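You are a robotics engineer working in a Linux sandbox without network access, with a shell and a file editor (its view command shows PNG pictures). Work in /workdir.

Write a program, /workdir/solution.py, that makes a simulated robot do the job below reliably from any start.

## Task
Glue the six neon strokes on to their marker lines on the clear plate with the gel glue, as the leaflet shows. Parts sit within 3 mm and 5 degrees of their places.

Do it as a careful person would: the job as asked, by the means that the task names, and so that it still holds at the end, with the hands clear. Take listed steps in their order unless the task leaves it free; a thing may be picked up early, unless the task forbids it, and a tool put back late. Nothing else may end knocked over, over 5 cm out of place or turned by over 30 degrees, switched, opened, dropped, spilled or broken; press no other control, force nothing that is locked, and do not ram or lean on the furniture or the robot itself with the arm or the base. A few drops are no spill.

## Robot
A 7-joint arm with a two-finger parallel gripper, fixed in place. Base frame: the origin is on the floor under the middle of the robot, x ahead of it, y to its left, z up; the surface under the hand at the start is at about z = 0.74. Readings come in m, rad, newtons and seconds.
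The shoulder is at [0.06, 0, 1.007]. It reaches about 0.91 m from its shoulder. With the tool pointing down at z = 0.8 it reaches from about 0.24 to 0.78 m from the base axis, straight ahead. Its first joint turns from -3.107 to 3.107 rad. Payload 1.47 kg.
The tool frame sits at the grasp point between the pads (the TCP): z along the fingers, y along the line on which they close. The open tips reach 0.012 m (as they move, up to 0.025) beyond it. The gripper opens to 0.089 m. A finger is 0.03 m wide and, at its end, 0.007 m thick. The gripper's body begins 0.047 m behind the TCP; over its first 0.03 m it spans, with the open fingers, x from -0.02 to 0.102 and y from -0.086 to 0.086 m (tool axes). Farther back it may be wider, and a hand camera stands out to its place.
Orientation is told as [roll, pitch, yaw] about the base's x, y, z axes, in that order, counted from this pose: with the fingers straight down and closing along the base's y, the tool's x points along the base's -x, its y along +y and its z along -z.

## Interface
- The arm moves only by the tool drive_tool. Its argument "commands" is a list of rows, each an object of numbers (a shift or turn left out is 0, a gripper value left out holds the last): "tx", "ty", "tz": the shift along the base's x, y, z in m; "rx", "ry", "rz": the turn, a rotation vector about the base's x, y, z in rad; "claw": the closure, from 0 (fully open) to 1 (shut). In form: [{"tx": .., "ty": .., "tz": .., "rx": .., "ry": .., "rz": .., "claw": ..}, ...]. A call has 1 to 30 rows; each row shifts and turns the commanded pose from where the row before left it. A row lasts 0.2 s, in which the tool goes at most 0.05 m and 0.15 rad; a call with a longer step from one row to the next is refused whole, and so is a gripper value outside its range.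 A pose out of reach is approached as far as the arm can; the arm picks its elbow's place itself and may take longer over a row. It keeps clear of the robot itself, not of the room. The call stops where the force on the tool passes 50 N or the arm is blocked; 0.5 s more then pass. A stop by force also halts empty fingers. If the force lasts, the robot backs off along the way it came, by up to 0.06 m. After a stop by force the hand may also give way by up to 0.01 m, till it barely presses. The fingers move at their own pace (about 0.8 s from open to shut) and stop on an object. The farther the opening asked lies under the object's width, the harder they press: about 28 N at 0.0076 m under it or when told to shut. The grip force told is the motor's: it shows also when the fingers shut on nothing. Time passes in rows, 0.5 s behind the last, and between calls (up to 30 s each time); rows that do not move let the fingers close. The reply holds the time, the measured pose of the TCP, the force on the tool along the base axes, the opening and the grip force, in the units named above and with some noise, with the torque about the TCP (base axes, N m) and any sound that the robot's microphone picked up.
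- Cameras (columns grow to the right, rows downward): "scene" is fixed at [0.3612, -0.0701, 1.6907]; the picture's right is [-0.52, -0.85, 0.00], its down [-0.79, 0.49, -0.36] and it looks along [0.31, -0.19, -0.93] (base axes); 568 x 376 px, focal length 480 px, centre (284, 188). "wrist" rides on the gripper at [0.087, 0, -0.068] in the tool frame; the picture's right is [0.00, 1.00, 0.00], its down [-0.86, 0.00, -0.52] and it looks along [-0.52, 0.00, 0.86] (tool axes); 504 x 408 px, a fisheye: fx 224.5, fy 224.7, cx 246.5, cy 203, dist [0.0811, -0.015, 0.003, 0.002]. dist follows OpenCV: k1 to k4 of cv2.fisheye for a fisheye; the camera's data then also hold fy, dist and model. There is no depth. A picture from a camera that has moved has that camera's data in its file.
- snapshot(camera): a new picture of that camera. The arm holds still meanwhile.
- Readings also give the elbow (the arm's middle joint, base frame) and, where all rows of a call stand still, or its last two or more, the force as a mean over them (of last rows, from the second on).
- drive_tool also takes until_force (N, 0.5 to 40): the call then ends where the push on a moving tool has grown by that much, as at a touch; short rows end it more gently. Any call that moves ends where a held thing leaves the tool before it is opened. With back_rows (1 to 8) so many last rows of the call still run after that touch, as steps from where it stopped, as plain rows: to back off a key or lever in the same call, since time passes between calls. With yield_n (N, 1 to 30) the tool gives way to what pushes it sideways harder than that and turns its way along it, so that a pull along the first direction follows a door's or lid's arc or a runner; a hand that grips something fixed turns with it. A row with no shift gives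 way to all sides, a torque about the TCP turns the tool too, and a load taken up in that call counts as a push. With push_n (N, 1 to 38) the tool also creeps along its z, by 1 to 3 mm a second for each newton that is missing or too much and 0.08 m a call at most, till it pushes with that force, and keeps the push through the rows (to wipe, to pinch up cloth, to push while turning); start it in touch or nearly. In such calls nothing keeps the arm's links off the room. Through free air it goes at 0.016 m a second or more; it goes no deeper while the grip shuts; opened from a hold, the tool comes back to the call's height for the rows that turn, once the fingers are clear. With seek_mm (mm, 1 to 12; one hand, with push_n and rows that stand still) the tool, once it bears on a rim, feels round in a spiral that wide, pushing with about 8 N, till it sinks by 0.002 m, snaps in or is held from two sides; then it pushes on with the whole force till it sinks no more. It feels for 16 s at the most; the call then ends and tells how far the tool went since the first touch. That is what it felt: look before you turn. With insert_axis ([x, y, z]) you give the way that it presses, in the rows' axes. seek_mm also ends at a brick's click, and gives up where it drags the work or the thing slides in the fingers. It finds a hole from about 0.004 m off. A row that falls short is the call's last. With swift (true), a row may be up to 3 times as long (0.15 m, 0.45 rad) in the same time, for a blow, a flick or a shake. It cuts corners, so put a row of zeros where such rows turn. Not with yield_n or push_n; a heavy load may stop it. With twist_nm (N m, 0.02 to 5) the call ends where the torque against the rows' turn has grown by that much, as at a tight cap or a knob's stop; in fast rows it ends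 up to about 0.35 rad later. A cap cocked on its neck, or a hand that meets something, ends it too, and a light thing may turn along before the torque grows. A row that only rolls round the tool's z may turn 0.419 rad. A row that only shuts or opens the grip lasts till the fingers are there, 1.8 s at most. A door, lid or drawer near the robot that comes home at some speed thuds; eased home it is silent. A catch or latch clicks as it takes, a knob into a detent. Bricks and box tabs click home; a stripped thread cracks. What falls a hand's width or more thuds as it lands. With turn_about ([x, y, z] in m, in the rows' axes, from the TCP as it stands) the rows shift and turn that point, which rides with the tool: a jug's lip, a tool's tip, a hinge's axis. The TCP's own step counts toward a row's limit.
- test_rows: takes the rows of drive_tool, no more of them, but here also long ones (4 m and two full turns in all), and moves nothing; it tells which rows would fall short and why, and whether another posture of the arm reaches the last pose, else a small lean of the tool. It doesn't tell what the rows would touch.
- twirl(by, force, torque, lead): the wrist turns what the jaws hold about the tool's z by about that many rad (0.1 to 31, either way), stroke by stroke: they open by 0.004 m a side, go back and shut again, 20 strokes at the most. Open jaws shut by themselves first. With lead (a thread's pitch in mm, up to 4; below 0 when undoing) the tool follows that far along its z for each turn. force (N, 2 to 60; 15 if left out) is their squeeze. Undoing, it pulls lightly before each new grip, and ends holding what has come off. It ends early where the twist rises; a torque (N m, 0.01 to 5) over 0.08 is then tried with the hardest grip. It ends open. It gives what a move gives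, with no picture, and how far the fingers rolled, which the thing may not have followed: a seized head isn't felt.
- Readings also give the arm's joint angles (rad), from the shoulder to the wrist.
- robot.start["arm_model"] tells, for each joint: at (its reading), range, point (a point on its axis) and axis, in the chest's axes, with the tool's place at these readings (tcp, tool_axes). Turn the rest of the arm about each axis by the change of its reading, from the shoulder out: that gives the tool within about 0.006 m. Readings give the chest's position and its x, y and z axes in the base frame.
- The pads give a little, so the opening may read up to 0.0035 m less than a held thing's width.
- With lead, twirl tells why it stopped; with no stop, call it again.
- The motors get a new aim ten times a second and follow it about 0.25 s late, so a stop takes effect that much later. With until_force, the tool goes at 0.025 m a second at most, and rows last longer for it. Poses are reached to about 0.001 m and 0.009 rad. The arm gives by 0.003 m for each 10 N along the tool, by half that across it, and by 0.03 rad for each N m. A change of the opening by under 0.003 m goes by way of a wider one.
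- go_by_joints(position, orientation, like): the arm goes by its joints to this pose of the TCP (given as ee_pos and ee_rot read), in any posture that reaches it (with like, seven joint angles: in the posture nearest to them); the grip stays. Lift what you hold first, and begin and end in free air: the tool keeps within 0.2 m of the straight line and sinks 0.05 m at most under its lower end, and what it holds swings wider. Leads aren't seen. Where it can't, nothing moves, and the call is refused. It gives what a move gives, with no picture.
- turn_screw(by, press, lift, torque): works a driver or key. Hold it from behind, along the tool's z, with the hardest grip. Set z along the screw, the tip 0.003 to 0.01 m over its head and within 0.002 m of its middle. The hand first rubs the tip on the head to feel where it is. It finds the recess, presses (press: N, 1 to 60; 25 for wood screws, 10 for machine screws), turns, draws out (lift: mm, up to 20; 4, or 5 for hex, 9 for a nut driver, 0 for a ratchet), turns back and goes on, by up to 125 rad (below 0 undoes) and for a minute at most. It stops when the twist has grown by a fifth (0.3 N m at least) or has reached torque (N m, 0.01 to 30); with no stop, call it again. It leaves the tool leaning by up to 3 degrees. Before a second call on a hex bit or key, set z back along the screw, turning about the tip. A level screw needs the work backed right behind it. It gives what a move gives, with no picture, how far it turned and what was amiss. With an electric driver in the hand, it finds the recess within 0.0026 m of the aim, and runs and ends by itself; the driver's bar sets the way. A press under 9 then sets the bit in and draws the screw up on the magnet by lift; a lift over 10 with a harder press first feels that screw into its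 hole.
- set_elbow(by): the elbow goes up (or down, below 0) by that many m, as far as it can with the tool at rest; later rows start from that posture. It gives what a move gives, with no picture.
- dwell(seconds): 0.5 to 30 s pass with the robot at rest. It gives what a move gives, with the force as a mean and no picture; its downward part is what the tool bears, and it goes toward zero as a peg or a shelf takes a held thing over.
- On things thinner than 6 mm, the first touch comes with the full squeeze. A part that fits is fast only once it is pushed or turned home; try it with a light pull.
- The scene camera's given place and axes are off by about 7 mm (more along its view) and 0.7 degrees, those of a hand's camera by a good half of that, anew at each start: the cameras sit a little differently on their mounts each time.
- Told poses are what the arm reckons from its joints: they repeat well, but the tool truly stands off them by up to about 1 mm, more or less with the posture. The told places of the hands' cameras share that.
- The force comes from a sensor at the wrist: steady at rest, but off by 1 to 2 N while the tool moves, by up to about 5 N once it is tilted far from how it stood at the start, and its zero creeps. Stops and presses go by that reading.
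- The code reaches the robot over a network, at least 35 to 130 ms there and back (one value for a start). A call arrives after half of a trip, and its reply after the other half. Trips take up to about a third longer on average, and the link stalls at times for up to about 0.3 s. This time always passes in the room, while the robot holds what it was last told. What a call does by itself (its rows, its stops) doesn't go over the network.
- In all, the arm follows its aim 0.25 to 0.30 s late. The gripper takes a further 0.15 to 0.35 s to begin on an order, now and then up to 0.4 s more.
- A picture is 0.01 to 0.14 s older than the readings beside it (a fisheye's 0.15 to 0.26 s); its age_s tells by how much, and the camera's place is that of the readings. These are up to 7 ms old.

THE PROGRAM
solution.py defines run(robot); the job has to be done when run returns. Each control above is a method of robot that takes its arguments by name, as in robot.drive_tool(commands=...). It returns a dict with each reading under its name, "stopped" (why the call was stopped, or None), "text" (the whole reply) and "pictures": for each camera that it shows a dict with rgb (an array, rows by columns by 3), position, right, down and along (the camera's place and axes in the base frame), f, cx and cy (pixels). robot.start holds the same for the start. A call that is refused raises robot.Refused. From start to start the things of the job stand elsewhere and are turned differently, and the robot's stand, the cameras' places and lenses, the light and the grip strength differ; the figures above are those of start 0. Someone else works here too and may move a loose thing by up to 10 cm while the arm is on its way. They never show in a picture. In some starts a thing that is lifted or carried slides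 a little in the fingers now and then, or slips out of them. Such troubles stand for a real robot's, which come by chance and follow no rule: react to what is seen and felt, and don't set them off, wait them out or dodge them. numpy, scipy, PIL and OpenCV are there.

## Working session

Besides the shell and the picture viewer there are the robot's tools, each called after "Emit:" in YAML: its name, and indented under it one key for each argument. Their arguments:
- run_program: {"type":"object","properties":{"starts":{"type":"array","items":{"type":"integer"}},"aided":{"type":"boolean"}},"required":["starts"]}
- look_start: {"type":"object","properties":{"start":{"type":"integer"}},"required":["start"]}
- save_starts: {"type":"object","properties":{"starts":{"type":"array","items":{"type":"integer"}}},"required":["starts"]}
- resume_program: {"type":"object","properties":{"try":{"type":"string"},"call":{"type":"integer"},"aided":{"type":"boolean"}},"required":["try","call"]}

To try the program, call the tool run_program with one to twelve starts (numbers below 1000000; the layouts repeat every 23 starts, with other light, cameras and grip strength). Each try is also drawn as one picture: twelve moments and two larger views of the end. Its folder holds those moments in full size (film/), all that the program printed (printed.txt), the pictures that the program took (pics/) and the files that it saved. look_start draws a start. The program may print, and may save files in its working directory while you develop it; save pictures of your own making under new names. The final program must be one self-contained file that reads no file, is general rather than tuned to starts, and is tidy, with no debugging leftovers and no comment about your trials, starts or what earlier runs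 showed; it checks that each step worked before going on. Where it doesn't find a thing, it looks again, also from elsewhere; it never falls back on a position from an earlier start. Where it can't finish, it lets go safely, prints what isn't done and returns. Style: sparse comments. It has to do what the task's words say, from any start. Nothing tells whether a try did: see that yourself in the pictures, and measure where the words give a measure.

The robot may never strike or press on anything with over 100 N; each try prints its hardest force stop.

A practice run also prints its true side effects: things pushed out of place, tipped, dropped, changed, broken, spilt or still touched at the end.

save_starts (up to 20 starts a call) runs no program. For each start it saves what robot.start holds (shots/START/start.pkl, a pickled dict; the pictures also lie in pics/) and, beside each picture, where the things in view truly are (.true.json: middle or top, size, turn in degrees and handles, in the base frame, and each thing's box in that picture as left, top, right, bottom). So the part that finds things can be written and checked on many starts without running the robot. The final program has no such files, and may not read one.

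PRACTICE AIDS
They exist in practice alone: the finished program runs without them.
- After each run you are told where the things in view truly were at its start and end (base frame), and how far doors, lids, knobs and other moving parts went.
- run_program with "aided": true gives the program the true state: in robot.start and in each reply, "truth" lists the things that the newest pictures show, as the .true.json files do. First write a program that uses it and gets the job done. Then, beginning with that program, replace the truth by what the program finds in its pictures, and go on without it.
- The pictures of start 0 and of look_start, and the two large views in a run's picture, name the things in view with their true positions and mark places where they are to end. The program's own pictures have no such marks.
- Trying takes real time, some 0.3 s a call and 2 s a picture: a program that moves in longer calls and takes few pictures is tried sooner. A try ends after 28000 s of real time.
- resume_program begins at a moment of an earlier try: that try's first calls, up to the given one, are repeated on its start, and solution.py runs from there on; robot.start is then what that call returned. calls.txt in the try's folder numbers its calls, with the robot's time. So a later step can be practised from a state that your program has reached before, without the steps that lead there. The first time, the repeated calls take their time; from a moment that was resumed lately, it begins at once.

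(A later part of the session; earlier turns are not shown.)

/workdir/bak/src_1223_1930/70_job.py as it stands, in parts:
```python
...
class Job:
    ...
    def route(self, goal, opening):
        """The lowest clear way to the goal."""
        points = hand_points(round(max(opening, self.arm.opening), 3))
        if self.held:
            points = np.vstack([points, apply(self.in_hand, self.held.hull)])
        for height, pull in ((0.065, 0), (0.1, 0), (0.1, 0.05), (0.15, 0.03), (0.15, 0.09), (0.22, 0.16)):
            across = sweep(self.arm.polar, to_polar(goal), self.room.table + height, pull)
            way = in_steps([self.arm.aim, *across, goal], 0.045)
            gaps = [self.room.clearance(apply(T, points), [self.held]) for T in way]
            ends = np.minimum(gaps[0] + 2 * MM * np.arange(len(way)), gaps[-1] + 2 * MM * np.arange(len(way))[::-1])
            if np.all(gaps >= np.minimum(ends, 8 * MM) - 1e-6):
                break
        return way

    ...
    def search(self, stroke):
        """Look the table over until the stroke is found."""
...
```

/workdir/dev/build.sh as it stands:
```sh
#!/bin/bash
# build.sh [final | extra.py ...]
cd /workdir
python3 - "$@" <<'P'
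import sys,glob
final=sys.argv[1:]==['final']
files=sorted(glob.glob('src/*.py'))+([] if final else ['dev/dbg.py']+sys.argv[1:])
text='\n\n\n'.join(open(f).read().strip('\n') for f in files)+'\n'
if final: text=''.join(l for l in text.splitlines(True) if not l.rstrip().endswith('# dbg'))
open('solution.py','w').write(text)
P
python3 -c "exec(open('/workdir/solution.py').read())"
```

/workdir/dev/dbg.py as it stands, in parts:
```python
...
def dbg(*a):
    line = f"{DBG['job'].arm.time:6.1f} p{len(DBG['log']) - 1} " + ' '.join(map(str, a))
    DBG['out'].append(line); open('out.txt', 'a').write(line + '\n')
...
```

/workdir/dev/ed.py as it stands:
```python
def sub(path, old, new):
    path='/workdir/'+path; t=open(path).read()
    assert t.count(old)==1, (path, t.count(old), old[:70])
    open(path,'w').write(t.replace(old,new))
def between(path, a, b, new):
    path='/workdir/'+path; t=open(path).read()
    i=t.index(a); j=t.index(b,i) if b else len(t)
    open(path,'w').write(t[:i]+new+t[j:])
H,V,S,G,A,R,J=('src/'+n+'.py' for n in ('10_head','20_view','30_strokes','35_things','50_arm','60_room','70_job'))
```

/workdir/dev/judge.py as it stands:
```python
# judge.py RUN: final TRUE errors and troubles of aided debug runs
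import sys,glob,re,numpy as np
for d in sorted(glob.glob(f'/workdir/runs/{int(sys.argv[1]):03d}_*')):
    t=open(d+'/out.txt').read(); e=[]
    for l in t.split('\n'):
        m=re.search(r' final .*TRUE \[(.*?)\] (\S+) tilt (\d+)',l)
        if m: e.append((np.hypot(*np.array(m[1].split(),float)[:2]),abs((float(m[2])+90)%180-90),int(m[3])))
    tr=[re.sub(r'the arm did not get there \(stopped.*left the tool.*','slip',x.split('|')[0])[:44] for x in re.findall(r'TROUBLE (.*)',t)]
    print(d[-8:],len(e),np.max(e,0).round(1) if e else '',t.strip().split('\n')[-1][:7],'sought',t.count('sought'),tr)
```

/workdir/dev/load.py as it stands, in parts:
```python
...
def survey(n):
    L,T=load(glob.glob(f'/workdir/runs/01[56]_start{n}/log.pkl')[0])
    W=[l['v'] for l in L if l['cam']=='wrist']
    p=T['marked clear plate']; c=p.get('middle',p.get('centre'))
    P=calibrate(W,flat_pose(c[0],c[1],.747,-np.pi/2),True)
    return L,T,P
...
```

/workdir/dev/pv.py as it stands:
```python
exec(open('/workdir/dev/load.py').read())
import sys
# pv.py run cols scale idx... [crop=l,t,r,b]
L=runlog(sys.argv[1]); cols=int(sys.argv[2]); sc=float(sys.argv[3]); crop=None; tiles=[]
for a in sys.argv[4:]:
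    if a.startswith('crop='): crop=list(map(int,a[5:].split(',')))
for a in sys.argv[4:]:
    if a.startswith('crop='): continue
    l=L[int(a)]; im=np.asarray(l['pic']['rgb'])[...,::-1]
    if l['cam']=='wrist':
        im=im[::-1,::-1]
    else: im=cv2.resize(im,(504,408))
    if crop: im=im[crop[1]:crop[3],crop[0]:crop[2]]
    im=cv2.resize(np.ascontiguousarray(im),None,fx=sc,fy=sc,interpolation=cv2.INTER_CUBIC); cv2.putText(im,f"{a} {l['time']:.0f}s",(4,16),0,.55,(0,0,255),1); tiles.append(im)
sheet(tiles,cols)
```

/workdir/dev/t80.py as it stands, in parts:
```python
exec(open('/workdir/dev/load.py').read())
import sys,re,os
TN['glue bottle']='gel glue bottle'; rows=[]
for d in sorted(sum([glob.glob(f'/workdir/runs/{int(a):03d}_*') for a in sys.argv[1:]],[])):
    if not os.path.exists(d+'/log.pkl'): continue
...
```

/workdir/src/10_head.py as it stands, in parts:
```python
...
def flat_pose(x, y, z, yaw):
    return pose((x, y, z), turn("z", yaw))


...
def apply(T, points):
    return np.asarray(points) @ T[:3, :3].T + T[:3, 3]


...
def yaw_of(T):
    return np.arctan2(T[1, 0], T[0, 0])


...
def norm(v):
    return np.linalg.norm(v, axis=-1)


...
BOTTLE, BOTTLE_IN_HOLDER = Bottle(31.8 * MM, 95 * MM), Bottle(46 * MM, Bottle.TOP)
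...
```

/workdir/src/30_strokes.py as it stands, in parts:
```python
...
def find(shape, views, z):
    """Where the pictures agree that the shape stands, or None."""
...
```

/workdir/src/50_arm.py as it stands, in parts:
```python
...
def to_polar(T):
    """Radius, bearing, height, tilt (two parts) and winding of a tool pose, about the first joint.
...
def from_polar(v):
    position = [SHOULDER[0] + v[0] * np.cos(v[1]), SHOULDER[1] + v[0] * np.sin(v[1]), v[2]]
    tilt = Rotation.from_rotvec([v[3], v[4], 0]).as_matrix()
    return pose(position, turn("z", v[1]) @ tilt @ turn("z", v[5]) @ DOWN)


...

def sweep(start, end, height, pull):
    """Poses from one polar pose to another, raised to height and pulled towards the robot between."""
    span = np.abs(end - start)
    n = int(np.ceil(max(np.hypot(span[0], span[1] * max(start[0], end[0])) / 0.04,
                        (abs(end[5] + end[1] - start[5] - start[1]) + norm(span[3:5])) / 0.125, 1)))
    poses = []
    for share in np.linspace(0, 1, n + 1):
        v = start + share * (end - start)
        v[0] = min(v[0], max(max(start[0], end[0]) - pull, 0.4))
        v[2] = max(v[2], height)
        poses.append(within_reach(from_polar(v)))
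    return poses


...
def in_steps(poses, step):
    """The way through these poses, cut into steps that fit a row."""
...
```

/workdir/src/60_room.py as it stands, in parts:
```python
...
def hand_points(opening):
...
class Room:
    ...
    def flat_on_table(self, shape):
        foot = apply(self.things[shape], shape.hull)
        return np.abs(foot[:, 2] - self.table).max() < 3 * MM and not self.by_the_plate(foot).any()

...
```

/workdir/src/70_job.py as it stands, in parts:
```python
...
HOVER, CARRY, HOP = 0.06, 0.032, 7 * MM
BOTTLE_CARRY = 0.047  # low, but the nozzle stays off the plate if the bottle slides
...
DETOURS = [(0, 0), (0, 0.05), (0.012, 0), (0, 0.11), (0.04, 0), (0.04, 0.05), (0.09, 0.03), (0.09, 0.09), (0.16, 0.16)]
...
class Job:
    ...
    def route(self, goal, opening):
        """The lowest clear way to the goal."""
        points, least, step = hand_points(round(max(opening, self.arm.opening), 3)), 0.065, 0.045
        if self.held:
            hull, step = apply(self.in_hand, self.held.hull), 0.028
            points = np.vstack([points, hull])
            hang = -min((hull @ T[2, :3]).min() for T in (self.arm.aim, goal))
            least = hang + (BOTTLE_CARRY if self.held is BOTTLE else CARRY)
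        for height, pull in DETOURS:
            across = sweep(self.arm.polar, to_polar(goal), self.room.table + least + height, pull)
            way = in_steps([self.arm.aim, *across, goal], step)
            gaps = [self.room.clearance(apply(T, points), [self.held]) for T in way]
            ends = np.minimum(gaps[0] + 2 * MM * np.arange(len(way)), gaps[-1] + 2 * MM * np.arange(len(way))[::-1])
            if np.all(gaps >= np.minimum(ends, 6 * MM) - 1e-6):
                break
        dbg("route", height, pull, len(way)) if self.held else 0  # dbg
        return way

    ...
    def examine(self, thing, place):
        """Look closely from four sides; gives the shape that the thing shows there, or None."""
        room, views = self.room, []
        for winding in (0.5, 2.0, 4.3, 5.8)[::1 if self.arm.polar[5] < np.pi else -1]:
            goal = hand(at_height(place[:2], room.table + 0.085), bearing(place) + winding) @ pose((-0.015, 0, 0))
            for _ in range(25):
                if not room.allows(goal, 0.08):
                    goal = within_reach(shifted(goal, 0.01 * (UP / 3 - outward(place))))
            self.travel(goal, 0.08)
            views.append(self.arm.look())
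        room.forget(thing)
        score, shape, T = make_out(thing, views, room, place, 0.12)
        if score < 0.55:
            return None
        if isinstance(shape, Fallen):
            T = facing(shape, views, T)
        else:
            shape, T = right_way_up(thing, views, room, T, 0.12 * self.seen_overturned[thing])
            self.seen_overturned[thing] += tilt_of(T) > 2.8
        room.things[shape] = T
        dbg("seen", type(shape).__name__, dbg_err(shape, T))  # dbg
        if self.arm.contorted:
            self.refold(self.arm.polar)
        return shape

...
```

```bash
cd /workdir; python3 - <<'P'
exec(open('/workdir/dev/ed.py').read())
sub(A,'''def sweep(start, end, height, pull):
    """Poses from one polar pose to another, raised to height and pulled towards the robot between."""''','''def sweep(start, end, height, pull, load=np.zeros((1, 3))):
    """Poses from one polar pose to another, pulled towards the robot between.

    The load, points in the tool frame, stays above height."""''')
sub(A,'''        v[2] = max(v[2], height)
''','''        v[2] = max(v[2], height - (load @ from_polar(v)[2, :3]).min())
''')
between(J,'''        points, least, step = hand_points(''','''            way = in_steps([self.arm.aim''','''        points = hand_points(round(max(opening, self.arm.opening), 3))
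        load, least, step = np.zeros((1, 3)), 0.065, 0.045
        if self.held:
            load, least, step = apply(self.in_hand, self.held.hull), BOTTLE_CARRY if self.held is BOTTLE else CARRY, 0.028
            points = np.vstack([points, load])
        for height, pull in DETOURS:
            across = sweep(self.arm.polar, to_polar(goal), self.room.table + least + height, pull, load)
''')
sub(J,'''            load, least, step = apply(self.in_hand, self.held.hull), BOTTLE_CARRY if self.held is BOTTLE else CARRY, 0.028
''','''            load, step = apply(self.in_hand, self.held.hull), 0.028
            least = BOTTLE_CARRY if self.held is BOTTLE else CARRY
''')
sub(J,'''        room.things[shape] = T
        dbg("seen"''','''        room.things[shape] = T
        if room.flat_on_table(shape):
            room.things[shape] = flat_pose(*T[:2, 3], room.table, yaw_of(T))
        dbg("seen"''')
P
grep -n "self.hull = np.vstack" src/10_head.py; grep -n "def retrieve_bottle" -A16 src/70_job.py
```

```text
229:        self.hull = np.vstack([(0, 0, 0), at_height(arc((0, 0), self.RADIUS, np.arange(6)), low)])
514:    def retrieve_bottle(self):
515-        """Find the dropped bottle and stand it in its holder again."""
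516-        for _ in range(5):
517-            fallen = self.locate(BOTTLE)
518-            if fallen is BOTTLE_IN_HOLDER:
519-                self.room.bottle_home = True
520-                return
521-            way = self.ready_way(fallen, uprighting_ways(self.room))
522-            if way:
523-                grip, self.winding = way
524-                self.take(grip)
525-                self.held, self.in_hand = BOTTLE, self.in_hand @ fallen.upright
526-                return self.return_bottle()
527-        raise Trouble("the glue bottle could not be picked up")
528-
529-    # ------------------------------------------------------------ the strokes
530-
```

```bash
cd /workdir; dev/build.sh
```

```text
(no output)
```

Emit:
run_program:
  starts: [168,167,172,173,174,175,176,177,178,179,180,181]
  aided: true

```text
start 168: the program ran to its end; ended at 522 s after 410 calls; force stops 0; side effects: none; picture: runs/055_start168/film.png
truly, at the start (base frame, m): blue neon vee middle [0.645, 0.041, 0.748], turned 128.0 degrees; long blue neon stroke middle [0.46, -0.025, 0.748], turned 33.0 degrees; short green neon stroke middle [0.576, -0.073, 0.748], turned -49.0 degrees; long green neon stroke middle [0.512, -0.513, 0.748], turned -102.0 degrees; orange neon curl middle [0.416, 0.061, 0.748], turned -95.0 degrees; pink neon hook middle [0.387, -0.198, 0.748], turned 9.0 degrees; marked clear plate middle [0.57, -0.23, 0.745], turned -90.0 degrees; gel glue bottle middle [0.685, -0.425, 0.8], turned -90.0 degrees
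truly, at the end (base frame, m): blue neon vee middle [0.645, 0.041, 0.748], turned 128.0 degrees; long blue neon stroke middle [0.46, -0.025, 0.748], turned 33.0 degrees; short green neon stroke middle [0.576, -0.073, 0.748], turned -49.0 degrees; long green neon stroke middle [0.512, -0.513, 0.748], turned -102.0 degrees; orange neon curl middle [0.416, 0.061, 0.748], turned -95.0 degrees; pink neon hook middle [0.387, -0.198, 0.748], turned 9.0 degrees; marked clear plate middle [0.57, -0.23, 0.745], turned -90.0 degrees; green neon reel middle [0.845, -0.675, 0.758], turned -84.0 degrees; gel glue bottle middle [0.693, -0.898, 0.753], turned 99.0 degrees
the glue bottle slipped out of the fingers; trying again
the glue bottle is not to be seen; trying again
the glue bottle is not to be seen; trying again
the glue bottle is not to be seen; trying again
the glue bottle is not to be seen; trying again
the glue bottle is not to be seen; trying again
the glue bottle is not to be seen; trying again
stopped: the glue bottle is not to be seen
not done: the blue vee is not glued on its line
not done: the long blue stroke is not glued on its line
not done: the short green stroke is not glued on its line
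not done: the long green stroke is not glued on its line
not done: the orange curl is not glued on its line
not done: the pink hook is not glued on its line
not done: the glue bottle is not back in its holder

start 167: the program ran to its end; ended at 1134 s after 748 calls; force stops 0; side effects: none; picture: runs/055_start167/film.png
truly, at the start (base frame, m): blue neon vee middle [0.601, 0.115, 0.748], turned 159.0 degrees; long blue neon stroke middle [0.341, 0.055, 0.748], turned 152.0 degrees; short green neon stroke middle [0.405, -0.174, 0.748], turned 122.0 degrees; long green neon stroke middle [0.69, -0.403, 0.748], turned -24.0 degrees; orange neon curl middle [0.404, 0.194, 0.748], turned -62.0 degrees; pink neon hook middle [0.421, -0.258, 0.748], turned -96.0 degrees; marked clear plate middle [0.57, -0.08, 0.745], turned -90.0 degrees; gel glue bottle middle [0.685, -0.275, 0.8], turned -90.0 degrees
truly, at the end (base frame, m): blue neon vee middle [0.569, -0.08, 0.755], turned -90.0 degrees; long blue neon stroke middle [0.61, -0.079, 0.755], turned 90.0 degrees; short green neon stroke middle [0.515, -0.08, 0.755], turned 90.0 degrees; long green neon stroke middle [0.488, -0.08, 0.755], turned 90.0 degrees; orange neon curl middle [0.63, -0.021, 0.756], turned -91.0 degrees; pink neon hook middle [0.638, -0.115, 0.755], turned -90.0 degrees; marked clear plate middle [0.57, -0.08, 0.745], turned -90.0 degrees; gel glue bottle middle [0.686, -0.276, 0.8], turned -122.0 degrees; cocktail sign leaflet middle [0.843, -0.07, 0.873], turned -96.0 degrees
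the glue is too old; trying again
the arm did not get there (stopped in row 10: the held thing left the tool; the commanded pose is now the measured one); trying again
the arm did not get there (stopped in row 2: the held thing left the tool; the commanded pose is now the measured one); trying again
the arm did not get there (stopped in row 20: the held thing left the tool; the commanded pose is now the measured one); trying again

start 172: the program ran to its end; ended at 648 s after 418 calls; force stops 0; side effects: none; picture: runs/055_start172/film.png
truly, at the start (base frame, m): blue neon vee middle [0.623, 0.076, 0.748], turned 177.0 degrees; long blue neon stroke middle [0.391, -0.084, 0.748], turned 133.0 degrees; short green neon stroke middle [0.565, -0.36, 0.748], turned 75.0 degrees; long green neon stroke middle [0.462, -0.282, 0.748], turned 33.0 degrees; orange neon curl middle [0.751, 0.152, 0.748], turned 84.0 degrees; pink neon hook middle [0.654, -0.275, 0.748], turned -178.0 degrees; marked clear plate middle [0.62, -0.13, 0.745], turned -90.0 degrees; gel glue bottle middle [0.735, -0.325, 0.8], turned -90.0 degrees
truly, at the end (base frame, m): blue neon vee middle [0.618, -0.129, 0.755], turned -90.0 degrees; long blue neon stroke middle [0.66, -0.13, 0.755], turned 90.0 degrees; short green neon stroke middle [0.565, -0.129, 0.756], turned 90.0 degrees; long green neon stroke middle [0.537, -0.128, 0.755], turned 90.0 degrees; orange neon curl middle [0.679, -0.071, 0.755], turned -91.0 degrees; pink neon hook middle [0.687, -0.167, 0.755], turned -90.0 degrees; marked clear plate middle [0.62, -0.129, 0.745], turned -90.0 degrees; gel glue bottle middle [0.736, -0.325, 0.8], turned -89.0 degrees; cocktail sign leaflet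 middle [0.873, -0.212, 0.873], turned -89.0 degrees

start 173: the program ran to its end; ended at 645 s after 414 calls; force stops 0; side effects: none; picture: runs/055_start173/film.png
truly, at the start (base frame, m): blue neon vee middle [0.683, 0.136, 0.748], turned 75.0 degrees; long blue neon stroke middle [0.461, -0.125, 0.748], turned -56.0 degrees; short green neon stroke middle [0.463, -0.198, 0.748], turned -91.0 degrees; long green neon stroke middle [0.681, -0.431, 0.748], turned -176.0 degrees; orange neon curl middle [0.497, 0.078, 0.748], turned 51.0 degrees; pink neon hook middle [0.591, -0.409, 0.748], turned -142.0 degrees; new module middle [0.62, 0.325, 0.749], turned -84.0 degrees
truly, at the end (base frame, m): blue neon vee middle [0.669, -0.129, 0.756], turned -90.0 degrees; long blue neon stroke middle [0.71, -0.13, 0.755], turned -90.0 degrees; short green neon stroke middle [0.616, -0.13, 0.756], turned -90.0 degrees; long green neon stroke middle [0.587, -0.131, 0.756], turned -90.0 degrees; orange neon curl middle [0.729, -0.072, 0.755], turned -91.0 degrees; pink neon hook middle [0.739, -0.168, 0.755], turned -90.0 degrees; marked clear plate middle [0.67, -0.13, 0.745], turned -90.0 degrees; gel glue bottle middle [0.784, -0.325, 0.8], turned -87.0 degrees

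start 174: the program ran to its end; ended at 632 s after 422 calls; force stops 0; side effects: none; picture: runs/055_start174/film.png
truly, at the start (base frame, m): blue neon vee middle [0.502, 0.131, 0.748], turned -166.0 degrees; long blue neon stroke middle [0.334, -0.067, 0.748], turned 22.0 degrees; short green neon stroke middle [0.727, -0.283, 0.748], turned -148.0 degrees; long green neon stroke middle [0.499, -0.398, 0.748], turned 27.0 degrees; orange neon curl middle [0.59, -0.015, 0.748], turned -38.0 degrees; pink neon hook middle [0.371, -0.22, 0.748], turned -85.0 degrees; marked clear plate middle [0.57, -0.18, 0.745], turned -90.0 degrees; gel glue bottle middle [0.685, -0.375, 0.8], turned -90.0 degrees; new module middle [0.52, 0.275, 0.749], turned -84.0 degrees
truly, at the end (base frame, m): blue neon vee middle [0.569, -0.181, 0.755], turned -90.0 degrees; long blue neon stroke middle [0.61, -0.181, 0.755], turned 90.0 degrees; short green neon stroke middle [0.515, -0.18, 0.755], turned -90.0 degrees; long green neon stroke middle [0.488, -0.181, 0.755], turned 90.0 degrees; orange neon curl middle [0.63, -0.123, 0.755], turned -91.0 degrees; pink neon hook middle [0.639, -0.217, 0.755], turned -90.0 degrees; marked clear plate middle [0.571, -0.18, 0.745], turned -90.0 degrees; gel glue bottle middle [0.686, -0.375, 0.8], turned -90.0 degrees; cocktail sign leaflet middle [0.869, -0.18, 0.873], turned -90.0 degrees

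start 175: the program ran to its end; ended at 905 s after 603 calls; force stops 0; side effects: none; picture: runs/055_start175/film.png
truly, at the start (base frame, m): blue neon vee middle [0.407, 0.291, 0.748], turned 88.0 degrees; long blue neon stroke middle [0.398, 0.042, 0.748], turned 82.0 degrees; short green neon stroke middle [0.707, -0.201, 0.748], turned -97.0 degrees; long green neon stroke middle [0.365, -0.069, 0.748], turned -159.0 degrees; orange neon curl middle [0.626, 0.303, 0.748], turned -160.0 degrees; pink neon hook middle [0.473, -0.101, 0.748], turned -157.0 degrees; new module middle [0.52, 0.525, 0.749], turned -84.0 degrees; scrap tray middle [0.645, 0.485, 0.752], turned -90.0 degrees
truly, at the end (base frame, m): blue neon vee middle [0.568, 0.071, 0.755], turned -90.0 degrees; long blue neon stroke middle [0.61, 0.07, 0.755], turned 90.0 degrees; short green neon stroke middle [0.515, 0.07, 0.755], turned -90.0 degrees; long green neon stroke middle [0.487, 0.071, 0.756], turned -90.0 degrees; orange neon curl middle [0.629, 0.128, 0.756], turned -90.0 degrees; pink neon hook middle [0.638, 0.034, 0.756], turned -90.0 degrees; marked clear plate middle [0.57, 0.07, 0.745], turned -90.0 degrees; gel glue bottle middle [0.686, -0.125, 0.8], turned 123.0 degrees; cocktail sign leaflet middle [0.839, 0.055, 0.873], turned -95.0 degrees
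the arm did not get there (stopped in row 13: the held thing left the tool; the commanded pose is now the measured one); trying again
the arm did not get there (stopped in row 13: the held thing left the tool; the commanded pose is now the measured one); trying again

start 176: the program ran to its end; ended at 624 s after 403 calls; force stops 0; side effects: none; picture: runs/055_start176/film.png
truly, at the start (base frame, m): blue neon vee middle [0.58, 0.011, 0.748], turned -151.0 degrees; long blue neon stroke middle [0.472, -0.031, 0.748], turned 89.0 degrees; short green neon stroke middle [0.387, -0.46, 0.748], turned 60.0 degrees; long green neon stroke middle [0.424, -0.327, 0.748], turned -54.0 degrees; orange neon curl middle [0.71, -0.057, 0.748], turned -55.0 degrees; pink neon hook middle [0.589, -0.487, 0.748], turned 115.0 degrees; new module middle [0.52, 0.225, 0.749], turned -84.0 degrees; scrap tray middle [0.645, 0.185, 0.752], turned -90.0 degrees; arrow sign board middle [0.57, 0.415, 0.763], turned -90.0 degrees
truly, at the end (base frame, m): blue neon vee middle [0.568, -0.228, 0.756], turned -89.0 degrees; long blue neon stroke middle [0.61, -0.229, 0.755], turned 91.0 degrees; short green neon stroke middle [0.515, -0.229, 0.755], turned 90.0 degrees; long green neon stroke middle [0.487, -0.229, 0.755], turned -90.0 degrees; orange neon curl middle [0.629, -0.172, 0.755], turned -91.0 degrees; pink neon hook middle [0.637, -0.267, 0.755], turned -89.0 degrees; marked clear plate middle [0.57, -0.229, 0.745], turned -90.0 degrees; gel glue bottle middle [0.686, -0.425, 0.8], turned -90.0 degrees; cocktail sign leaflet middle [0.867, -0.238, 0.873], turned -89.0 degrees

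start 177: the program ran to its end; ended at 777 s after 516 calls; force stops 0; side effects: none; picture: runs/055_start177/film.png
truly, at the start (base frame, m): blue neon vee middle [0.736, 0.151, 0.748], turned -158.0 degrees; long blue neon stroke middle [0.454, 0.142, 0.748], turned -1.0 degrees; short green neon stroke middle [0.439, -0.168, 0.748], turned -162.0 degrees; long green neon stroke middle [0.412, 0.006, 0.748], turned 150.0 degrees; orange neon curl middle [0.778, 0.044, 0.748], turned 73.0 degrees; pink neon hook middle [0.634, -0.392, 0.748], turned -124.0 degrees; gel glue bottle middle [0.735, -0.275, 0.8], turned -90.0 degrees; marked clear plate middle [0.62, -0.08, 0.745], turned -90.0 degrees
truly, at the end (base frame, m): blue neon vee middle [0.618, -0.08, 0.755], turned -90.0 degrees; long blue neon stroke middle [0.661, -0.08, 0.755], turned -90.0 degrees; short green neon stroke middle [0.565, -0.081, 0.755], turned -90.0 degrees; long green neon stroke middle [0.536, -0.081, 0.755], turned 90.0 degrees; orange neon curl middle [0.679, -0.022, 0.755], turned -90.0 degrees; pink neon hook middle [0.688, -0.118, 0.755], turned -90.0 degrees; marked clear plate middle [0.62, -0.08, 0.745], turned -90.0 degrees; gel glue bottle middle [0.736, -0.276, 0.8], turned -85.0 degrees; cocktail sign leaflet middle [0.919, -0.08, 0.873], turned -90.0 degrees
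the fingers did not close on the blue vee; trying again
the glue is too old; trying again

start 178: the program ran to its end; ended at 704 s after 446 calls; force stops 0; side effects: none; picture: runs/055_start178/film.png
truly, at the start (base frame, m): blue neon vee middle [0.531, 0.087, 0.748], turned 92.0 degrees; long blue neon stroke middle [0.398, 0.098, 0.748], turned 3.0 degrees; short green neon stroke middle [0.403, -0.115, 0.748], turned -160.0 degrees; long green neon stroke middle [0.722, -0.206, 0.748], turned -28.0 degrees; orange neon curl middle [0.726, 0.131, 0.748], turned 142.0 degrees; pink neon hook middle [0.573, -0.341, 0.748], turned 19.0 degrees; marked clear plate middle [0.57, -0.13, 0.745], turned -90.0 degrees; gel glue bottle middle [0.685, -0.325, 0.8], turned -90.0 degrees
truly, at the end (base frame, m): blue neon vee middle [0.568, -0.13, 0.755], turned -90.0 degrees; long blue neon stroke middle [0.61, -0.131, 0.755], turned -90.0 degrees; short green neon stroke middle [0.515, -0.13, 0.755], turned -90.0 degrees; long green neon stroke middle [0.487, -0.131, 0.755], turned 89.0 degrees; orange neon curl middle [0.63, -0.073, 0.755], turned -91.0 degrees; pink neon hook middle [0.638, -0.167, 0.756], turned -90.0 degrees; marked clear plate middle [0.57, -0.13, 0.745], turned -90.0 degrees; gel glue bottle middle [0.686, -0.325, 0.8], turned -92.0 degrees; cocktail sign leaflet middle [0.869, -0.13, 0.873], turned -90.0 degrees

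start 179: the program ran to its end; ended at 652 s after 414 calls; force stops 0; side effects: none; picture: runs/055_start179/film.png
truly, at the start (base frame, m): blue neon vee middle [0.65, 0.049, 0.748], turned -108.0 degrees; long blue neon stroke middle [0.469, 0.044, 0.748], turned -118.0 degrees; short green neon stroke middle [0.589, -0.379, 0.748], turned 125.0 degrees; long green neon stroke middle [0.474, -0.384, 0.748], turned -85.0 degrees; orange neon curl middle [0.755, -0.013, 0.748], turned 118.0 degrees; pink neon hook middle [0.666, -0.448, 0.748], turned 122.0 degrees; new module middle [0.57, 0.275, 0.749], turned -84.0 degrees; scrap tray middle [0.695, 0.235, 0.752], turned -90.0 degrees; arrow sign board middle [0.62, 0.465, 0.763], turned -90.0 degrees
truly, at the end (base frame, m): blue neon vee middle [0.619, -0.18, 0.755], turned -90.0 degrees; long blue neon stroke middle [0.66, -0.18, 0.755], turned -90.0 degrees; short green neon stroke middle [0.566, -0.18, 0.755], turned 90.0 degrees; long green neon stroke middle [0.537, -0.18, 0.755], turned -90.0 degrees; orange neon curl middle [0.679, -0.122, 0.755], turned -90.0 degrees; pink neon hook middle [0.688, -0.217, 0.755], turned -90.0 degrees; marked clear plate middle [0.62, -0.18, 0.745], turned -90.0 degrees; gel glue bottle middle [0.736, -0.375, 0.8], turned -90.0 degrees

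start 180: the program ran to its end; ended at 619 s after 390 calls; force stops 0; side effects: none; picture: runs/055_start180/film.png
truly, at the start (base frame, m): blue neon vee middle [0.596, 0.108, 0.748], turned 22.0 degrees; long blue neon stroke middle [0.311, -0.08, 0.748], turned 101.0 degrees; short green neon stroke middle [0.561, -0.32, 0.748], turned 170.0 degrees; long green neon stroke middle [0.335, -0.286, 0.748], turned -49.0 degrees; orange neon curl middle [0.754, 0.116, 0.748], turned 170.0 degrees; pink neon hook middle [0.732, -0.111, 0.748], turned -95.0 degrees; marked clear plate middle [0.57, -0.13, 0.745], turned -90.0 degrees; gel glue bottle middle [0.685, -0.325, 0.8], turned -90.0 degrees
truly, at the end (base frame, m): blue neon vee middle [0.569, -0.129, 0.755], turned -90.0 degrees; long blue neon stroke middle [0.611, -0.13, 0.755], turned 90.0 degrees; short green neon stroke middle [0.516, -0.129, 0.756], turned -90.0 degrees; long green neon stroke middle [0.487, -0.13, 0.755], turned -90.0 degrees; orange neon curl middle [0.63, -0.072, 0.755], turned -89.0 degrees; pink neon hook middle [0.638, -0.167, 0.755], turned -90.0 degrees; marked clear plate middle [0.571, -0.129, 0.745], turned -90.0 degrees; gel glue bottle middle [0.686, -0.325, 0.8], turned -90.0 degrees; cocktail sign leaflet middle [0.871, -0.163, 0.873], turned -90.0 degrees

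start 181: the program ran to its end; ended at 720 s after 488 calls; force stops 0; side effects: none; picture: runs/055_start181/film.png
truly, at the start (base frame, m): blue neon vee middle [0.631, 0.022, 0.748], turned 83.0 degrees; long blue neon stroke middle [0.724, 0.056, 0.748], turned -69.0 degrees; short green neon stroke middle [0.327, -0.438, 0.748], turned -1.0 degrees; long green neon stroke middle [0.609, -0.393, 0.748], turned -167.0 degrees; orange neon curl middle [0.534, -0.045, 0.748], turned -122.0 degrees; pink neon hook middle [0.529, -0.496, 0.748], turned 159.0 degrees; marked clear plate middle [0.57, -0.23, 0.745], turned -90.0 degrees; gel glue bottle middle [0.685, -0.425, 0.8], turned -90.0 degrees
truly, at the end (base frame, m): blue neon vee middle [0.568, -0.229, 0.755], turned -90.0 degrees; long blue neon stroke middle [0.61, -0.23, 0.755], turned -90.0 degrees; short green neon stroke middle [0.514, -0.229, 0.756], turned 89.0 degrees; long green neon stroke middle [0.487, -0.229, 0.755], turned -91.0 degrees; orange neon curl middle [0.63, -0.172, 0.756], turned -91.0 degrees; pink neon hook middle [0.638, -0.266, 0.755], turned -90.0 degrees; marked clear plate middle [0.57, -0.229, 0.745], turned -90.0 degrees; gel glue bottle middle [0.686, -0.426, 0.8], turned -99.0 degrees; cocktail sign leaflet middle [0.869, -0.23, 0.873], turned -90.0 degrees
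the arm did not get there (stopped in row 7: the held thing left the tool; the commanded pose is now the measured one); trying again
```

```bash
cd /workdir; python3 dev/judge.py 55 | cut -c1-160; sed -n '3,24p' runs/055_start168/out.txt | cut -c1-150; python3 dev/pv.py 055_start168 4 0.7 11 12 13 14 15 16 17 18; grep -B9 "too old" runs/055_*/out.txt | grep -v hold | cut -c15-130
```

```text
start167 6 [2.6 1.  1. ] 1130.7  sought 4 ['the glue is too old ', 'slip', 'slip', 'slip']
start168 0   519.2  sought 0 ['the glue bottle slipped out of the fingers ', 'the glue bottle is not to be seen ', 'the glue bottle is not to be seen ', 'the gl
start172 6 [1.1 1.  1. ]  643.8  sought 1 []
start173 6 [1.4 1.  1. ]  640.4  sought 1 []
start174 6 [1.4 1.  0. ]  628.2  sought 1 []
start175 6 [1.6 0.  0. ]  902.0  sought 0 ['slip', 'slip']
start176 6 [1.1 1.  0. ]  620.6  sought 0 []
start177 6 [1.4 0.  0. ]  773.9  sought 1 ['the fingers did not close on the blue vee ', 'the glue is too old ']
start178 6 [1.2 1.  1. ]  700.6  sought 0 []
start179 6 [1. 0. 1.]  648.5  sought 0 []
start180 6 [1.4 1.  2. ]  615.1  sought 1 []
start181 6 [1.2 1.  1. ]  716.7  sought 0 ['slip']
  41.2 p9 ==== blue vee
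  55.2 p10 over blue vee 0.99 [ 1.2 -0.   0.2] err [-0.3  0.9 -0.1] 0 tilt 0 cost 0.0
  60.2 p11 holder 0.95 [-0.9  0.6] err [0.1 0.2 0.4] tilt 0
  65.3 p11 gripped [ 0.1 -0.7  0.2  0.1 -0.1 -0.2] [0.1, -0.1, 0.6]
  66.7 p12 hold glue bottle 0.94 [-0.  -0.   0.2  0.2 -0.  -0. ] 0.026 old err [-0.5 -0.  -0.4] tilt 0 new err [-0.5 -0.2 -0.2] tilt 0
  68.6 p12 route 0 0 13
  71.9 p13 hold glue bottle 0.94 [ 0.   0.1  0.2  0.2  0.  -0. ] 0.026 old err [ 0.1 -0.1  0.3] tilt 0 new err [ 0.1 -0.1  0.5] tilt 0
  71.9 p13 plate 113 [ 0.5 -0.2  0.1]
  76.7 p13 dot [ 0.1 -0.6  0.1] [-0.2, 0.1, 0.9]
  81.0 p13 dot [-0.4  0.8  0. ] [-0.2, 0.2, 0.2]
  85.1 p13 dot [-0.7  0.4  0. ] [0.2, -0.1, 1.0]
  86.7 p14 hold glue bottle 0.93 [-0.   0.1  0.1  0.2  0.  -0. ] 0.026 old err [-0.6  0.1 -0.6] tilt 0 new err [-0.6  0.  -0.5] tilt 0
  86.7 p14 dots seen 3 of 3
  86.7 p14 route 0 0 11
  89.9 p14 TROUBLE the glue bottle slipped out of the fingers | .454] elbow: [0.2721, -0.0871, 1.197] joints allow a turn about the tool's z of: [0.69
 103.6 p21 made out glue bottle 0.0 NoneType None None
 118.1 p26 made out glue bottle 0.0 NoneType None None
 140.6 p31 made out glue bottle 0.0 NoneType None None
 140.6 p31 TROUBLE the glue bottle is not to be seen |  elbow: [0.21, -0.175, 1.1951] joints allow a turn about the tool's z of: [6.283, -0.349] chest
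 164.7 p38 made out glue bottle 0.0 NoneType None None
 179.3 p43 made out glue bottle 0.0 NoneType None None
 203.2 p48 made out glue bottle 0.0 NoneType None None
167/out.txt- 178.1 p25 ROLLED [-3.1   0.14  0.97] err [-3.8 -0.3  0.1] tilt 0
167/out.txt- 178.1 p25 dots seen 3 of 3
167/out.txt- 178.1 p25 route 0 0 11
167/out.txt- 189.2 p27 returned [-0.4 -0.4 17.5] [-0.9, 0.0, 1.0]
167/out.txt- 197.3 p27 sought [-3.8  0.2  3.6] stopped in row 3: it sank and bears again, or is held from two sides;
167/out.txt- 212.0 p29 over long blue stroke 0.99 [1.2 0.3 0.1] err [ 0.5 -0.8  0.6] -0 tilt 0 cost 0.0
167/out.txt: 212.0 p29 TROUBLE the glue is too old | 635] elbow: [-0.0041, 0.032, 1.2962] joints allow a turn about 

177/out.txt- 548.2 p72 dots seen 2 of 2
177/out.txt- 548.2 p72 route 0 0 13
177/out.txt- 559.4 p74 returned [ 0.  -0.6 13.9] [0.5, -0.8, 1.1]
177/out.txt- 577.6 p74 sought [-1.3  1.3  0.3] None
177/out.txt- 586.6 p76 over orange curl 0.98 [-0.5  0.4 -0.1] err [-1.  -0.3 -0. ] -0 tilt 0 cost 0.25
177/out.txt: 586.6 p76 TROUBLE the glue is too old | , -0.529] elbow: [0.2722, 0.03, 1.2141] joints allow a turn abo
```

View /tmp/a.png

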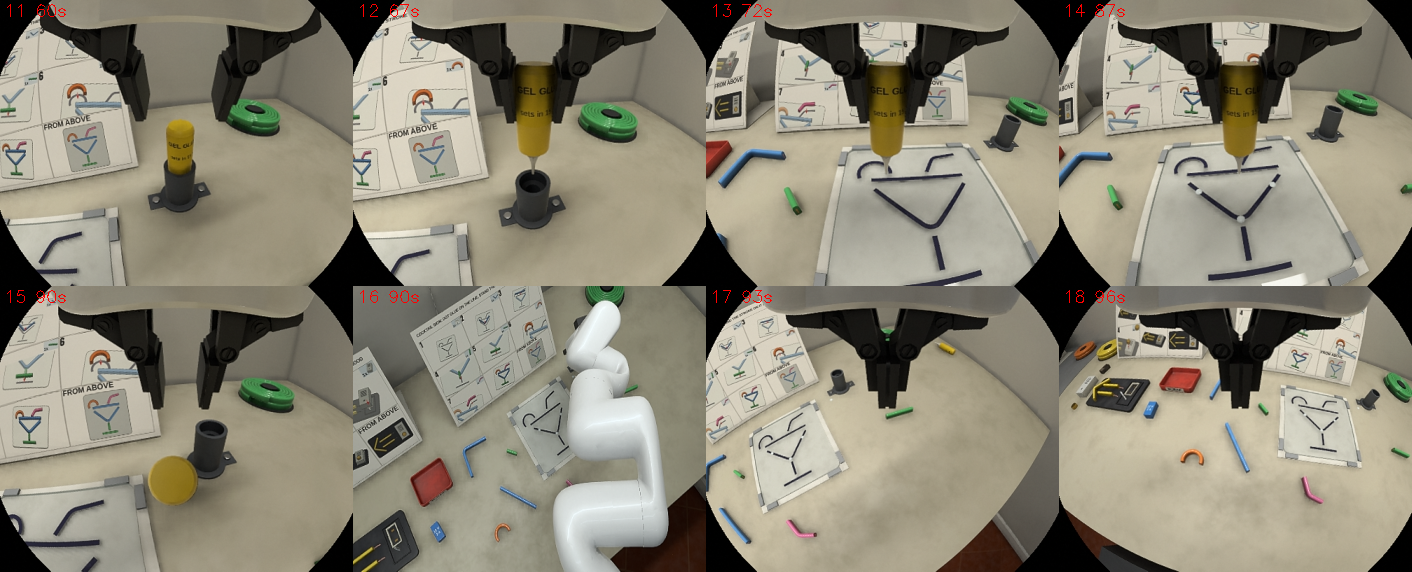

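```bash
cd /workdir; cat > dev/t81.py <<'P'
exec(open('/workdir/dev/load.py').read())
import sys,re,os
for d in sorted(sum([glob.glob(f'/workdir/runs/{int(a):03d}_*') for a in sys.argv[1:]],[])):
    if not os.path.exists(d+'/log.pkl'): continue
    L=pickle.load(open(d+'/log.pkl','rb')); lines=open(d+'/out.txt').read().split('\n')
    for k,line in enumerate(lines):
        if 'TROUBLE' in line and ('left the tool' in line or 'slipped out' in line):
            i=int(re.search(r' p(\d+) ',line)[1])+1; l=L[i]
            if (l['held'] or line.split('|')[0]).find('glue bottle')<0: continue
            tr=[(m['time']-l['time'],t) for m in L[i:i+9] for t in m['truth'] or [] if t['name']=='gel glue bottle']
            hp=l['tool'][:3,3]; prev=L[i-1]['tool'][:3,3]
            if tr and norm(np.array(tr[-1][1]['centre'][:2])-hp[:2])>.14:
                print(d[14:],'from',(prev*1000).round()[:2],'hand',(hp*1000).round(),' '.join(f"| {a:.1f}s {(np.array(t['centre'])*1000).round().astype(int)} t{t['tilt']}" for a,t in tr[:5]))
P
python3 dev/t81.py 41 42 45 49 53 54 55 | sed 's/  */ /g'
```

```text
042_start132 from [ 686. -325.] hand [639. -85. 855.] | 0.0s [619 -43 766] t96 | 0.0s [623 -29 761] t91 | 7.0s [619 219 753] t90 | 8.9s [619 219 753] t90 | 11.5s [619 219 753] t90
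045_start135 from [ 569. -230.] hand [ 659. -382. 864.] | 0.0s [591 -51 753] t90 | 0.0s [592 -51 753] t90 | 17.4s [593 -55 753] t90 | 19.3s [593 -55 753] t90 | 21.8s [593 -55 753] t90
045_start145 from [ 610. -228.] hand [ 657. -370. 866.] | 0.0s [ 559 -434 753] t90 | 0.0s [ 553 -440 753] t90 | 4.9s [ 530 -465 753] t90 | 12.3s [ 530 -465 753] t90 | 14.9s [ 530 -465 753] t90
049_start150 from [ 760. -283.] hand [ 785. -325. 896.] | 0.0s [ 601 -283 753] t90 | 5.1s [ 476 -280 753] t90 | 8.2s [ 476 -280 753] t90 | 12.6s [ 476 -280 753] t90 | 14.8s [ 476 -280 753] t90
053_start136 from [ 684. -225.] hand [ 684. -225. 894.] | 0.0s [ 632 -357 753] t90 | 0.0s [ 631 -361 753] t90 | 14.0s [ 616 -448 753] t90 | 23.7s [ 616 -448 753] t90 | 27.1s [ 616 -448 753] t90
053_start136 from [ 593. -294.] hand [ 617. -245. 869.] | 0.0s [ 751 -384 753] t90 | 0.0s [ 754 -385 753] t90 | 15.7s [ 787 -394 753] t90 | 19.3s [ 787 -394 753] t90 | 22.6s [ 787 -394 753] t90
053_start156 from [639. 32.] hand [ 698. -208. 868.] | 0.0s [ 759 -341 755] t92 | 0.0s [ 759 -341 755] t92 | 6.0s [ 759 -341 755] t92 | 14.3s [ 759 -341 755] t92 | 17.1s [ 759 -341 755] t92
054_start167 from [ 576. -291.] hand [ 643. -230. 875.] | 0.0s [ 650 -217 785] t25 | 0.0s [ 637 -201 757] t82 | 3.7s [ 373 -440 753] t90 | 14.1s [ 371 -442 753] t90 | 17.2s [ 371 -442 753] t90
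054_start168 from [ 522. -396.] hand [ 570. -391. 876.] | 0.0s [ 665 -570 753] t90 | 0.0s [ 669 -572 753] t90 | 6.8s [ 718 -602 753] t90 | 17.1s [ 718 -602 753] t90 | 20.3s [ 718 -602 753] t90
```

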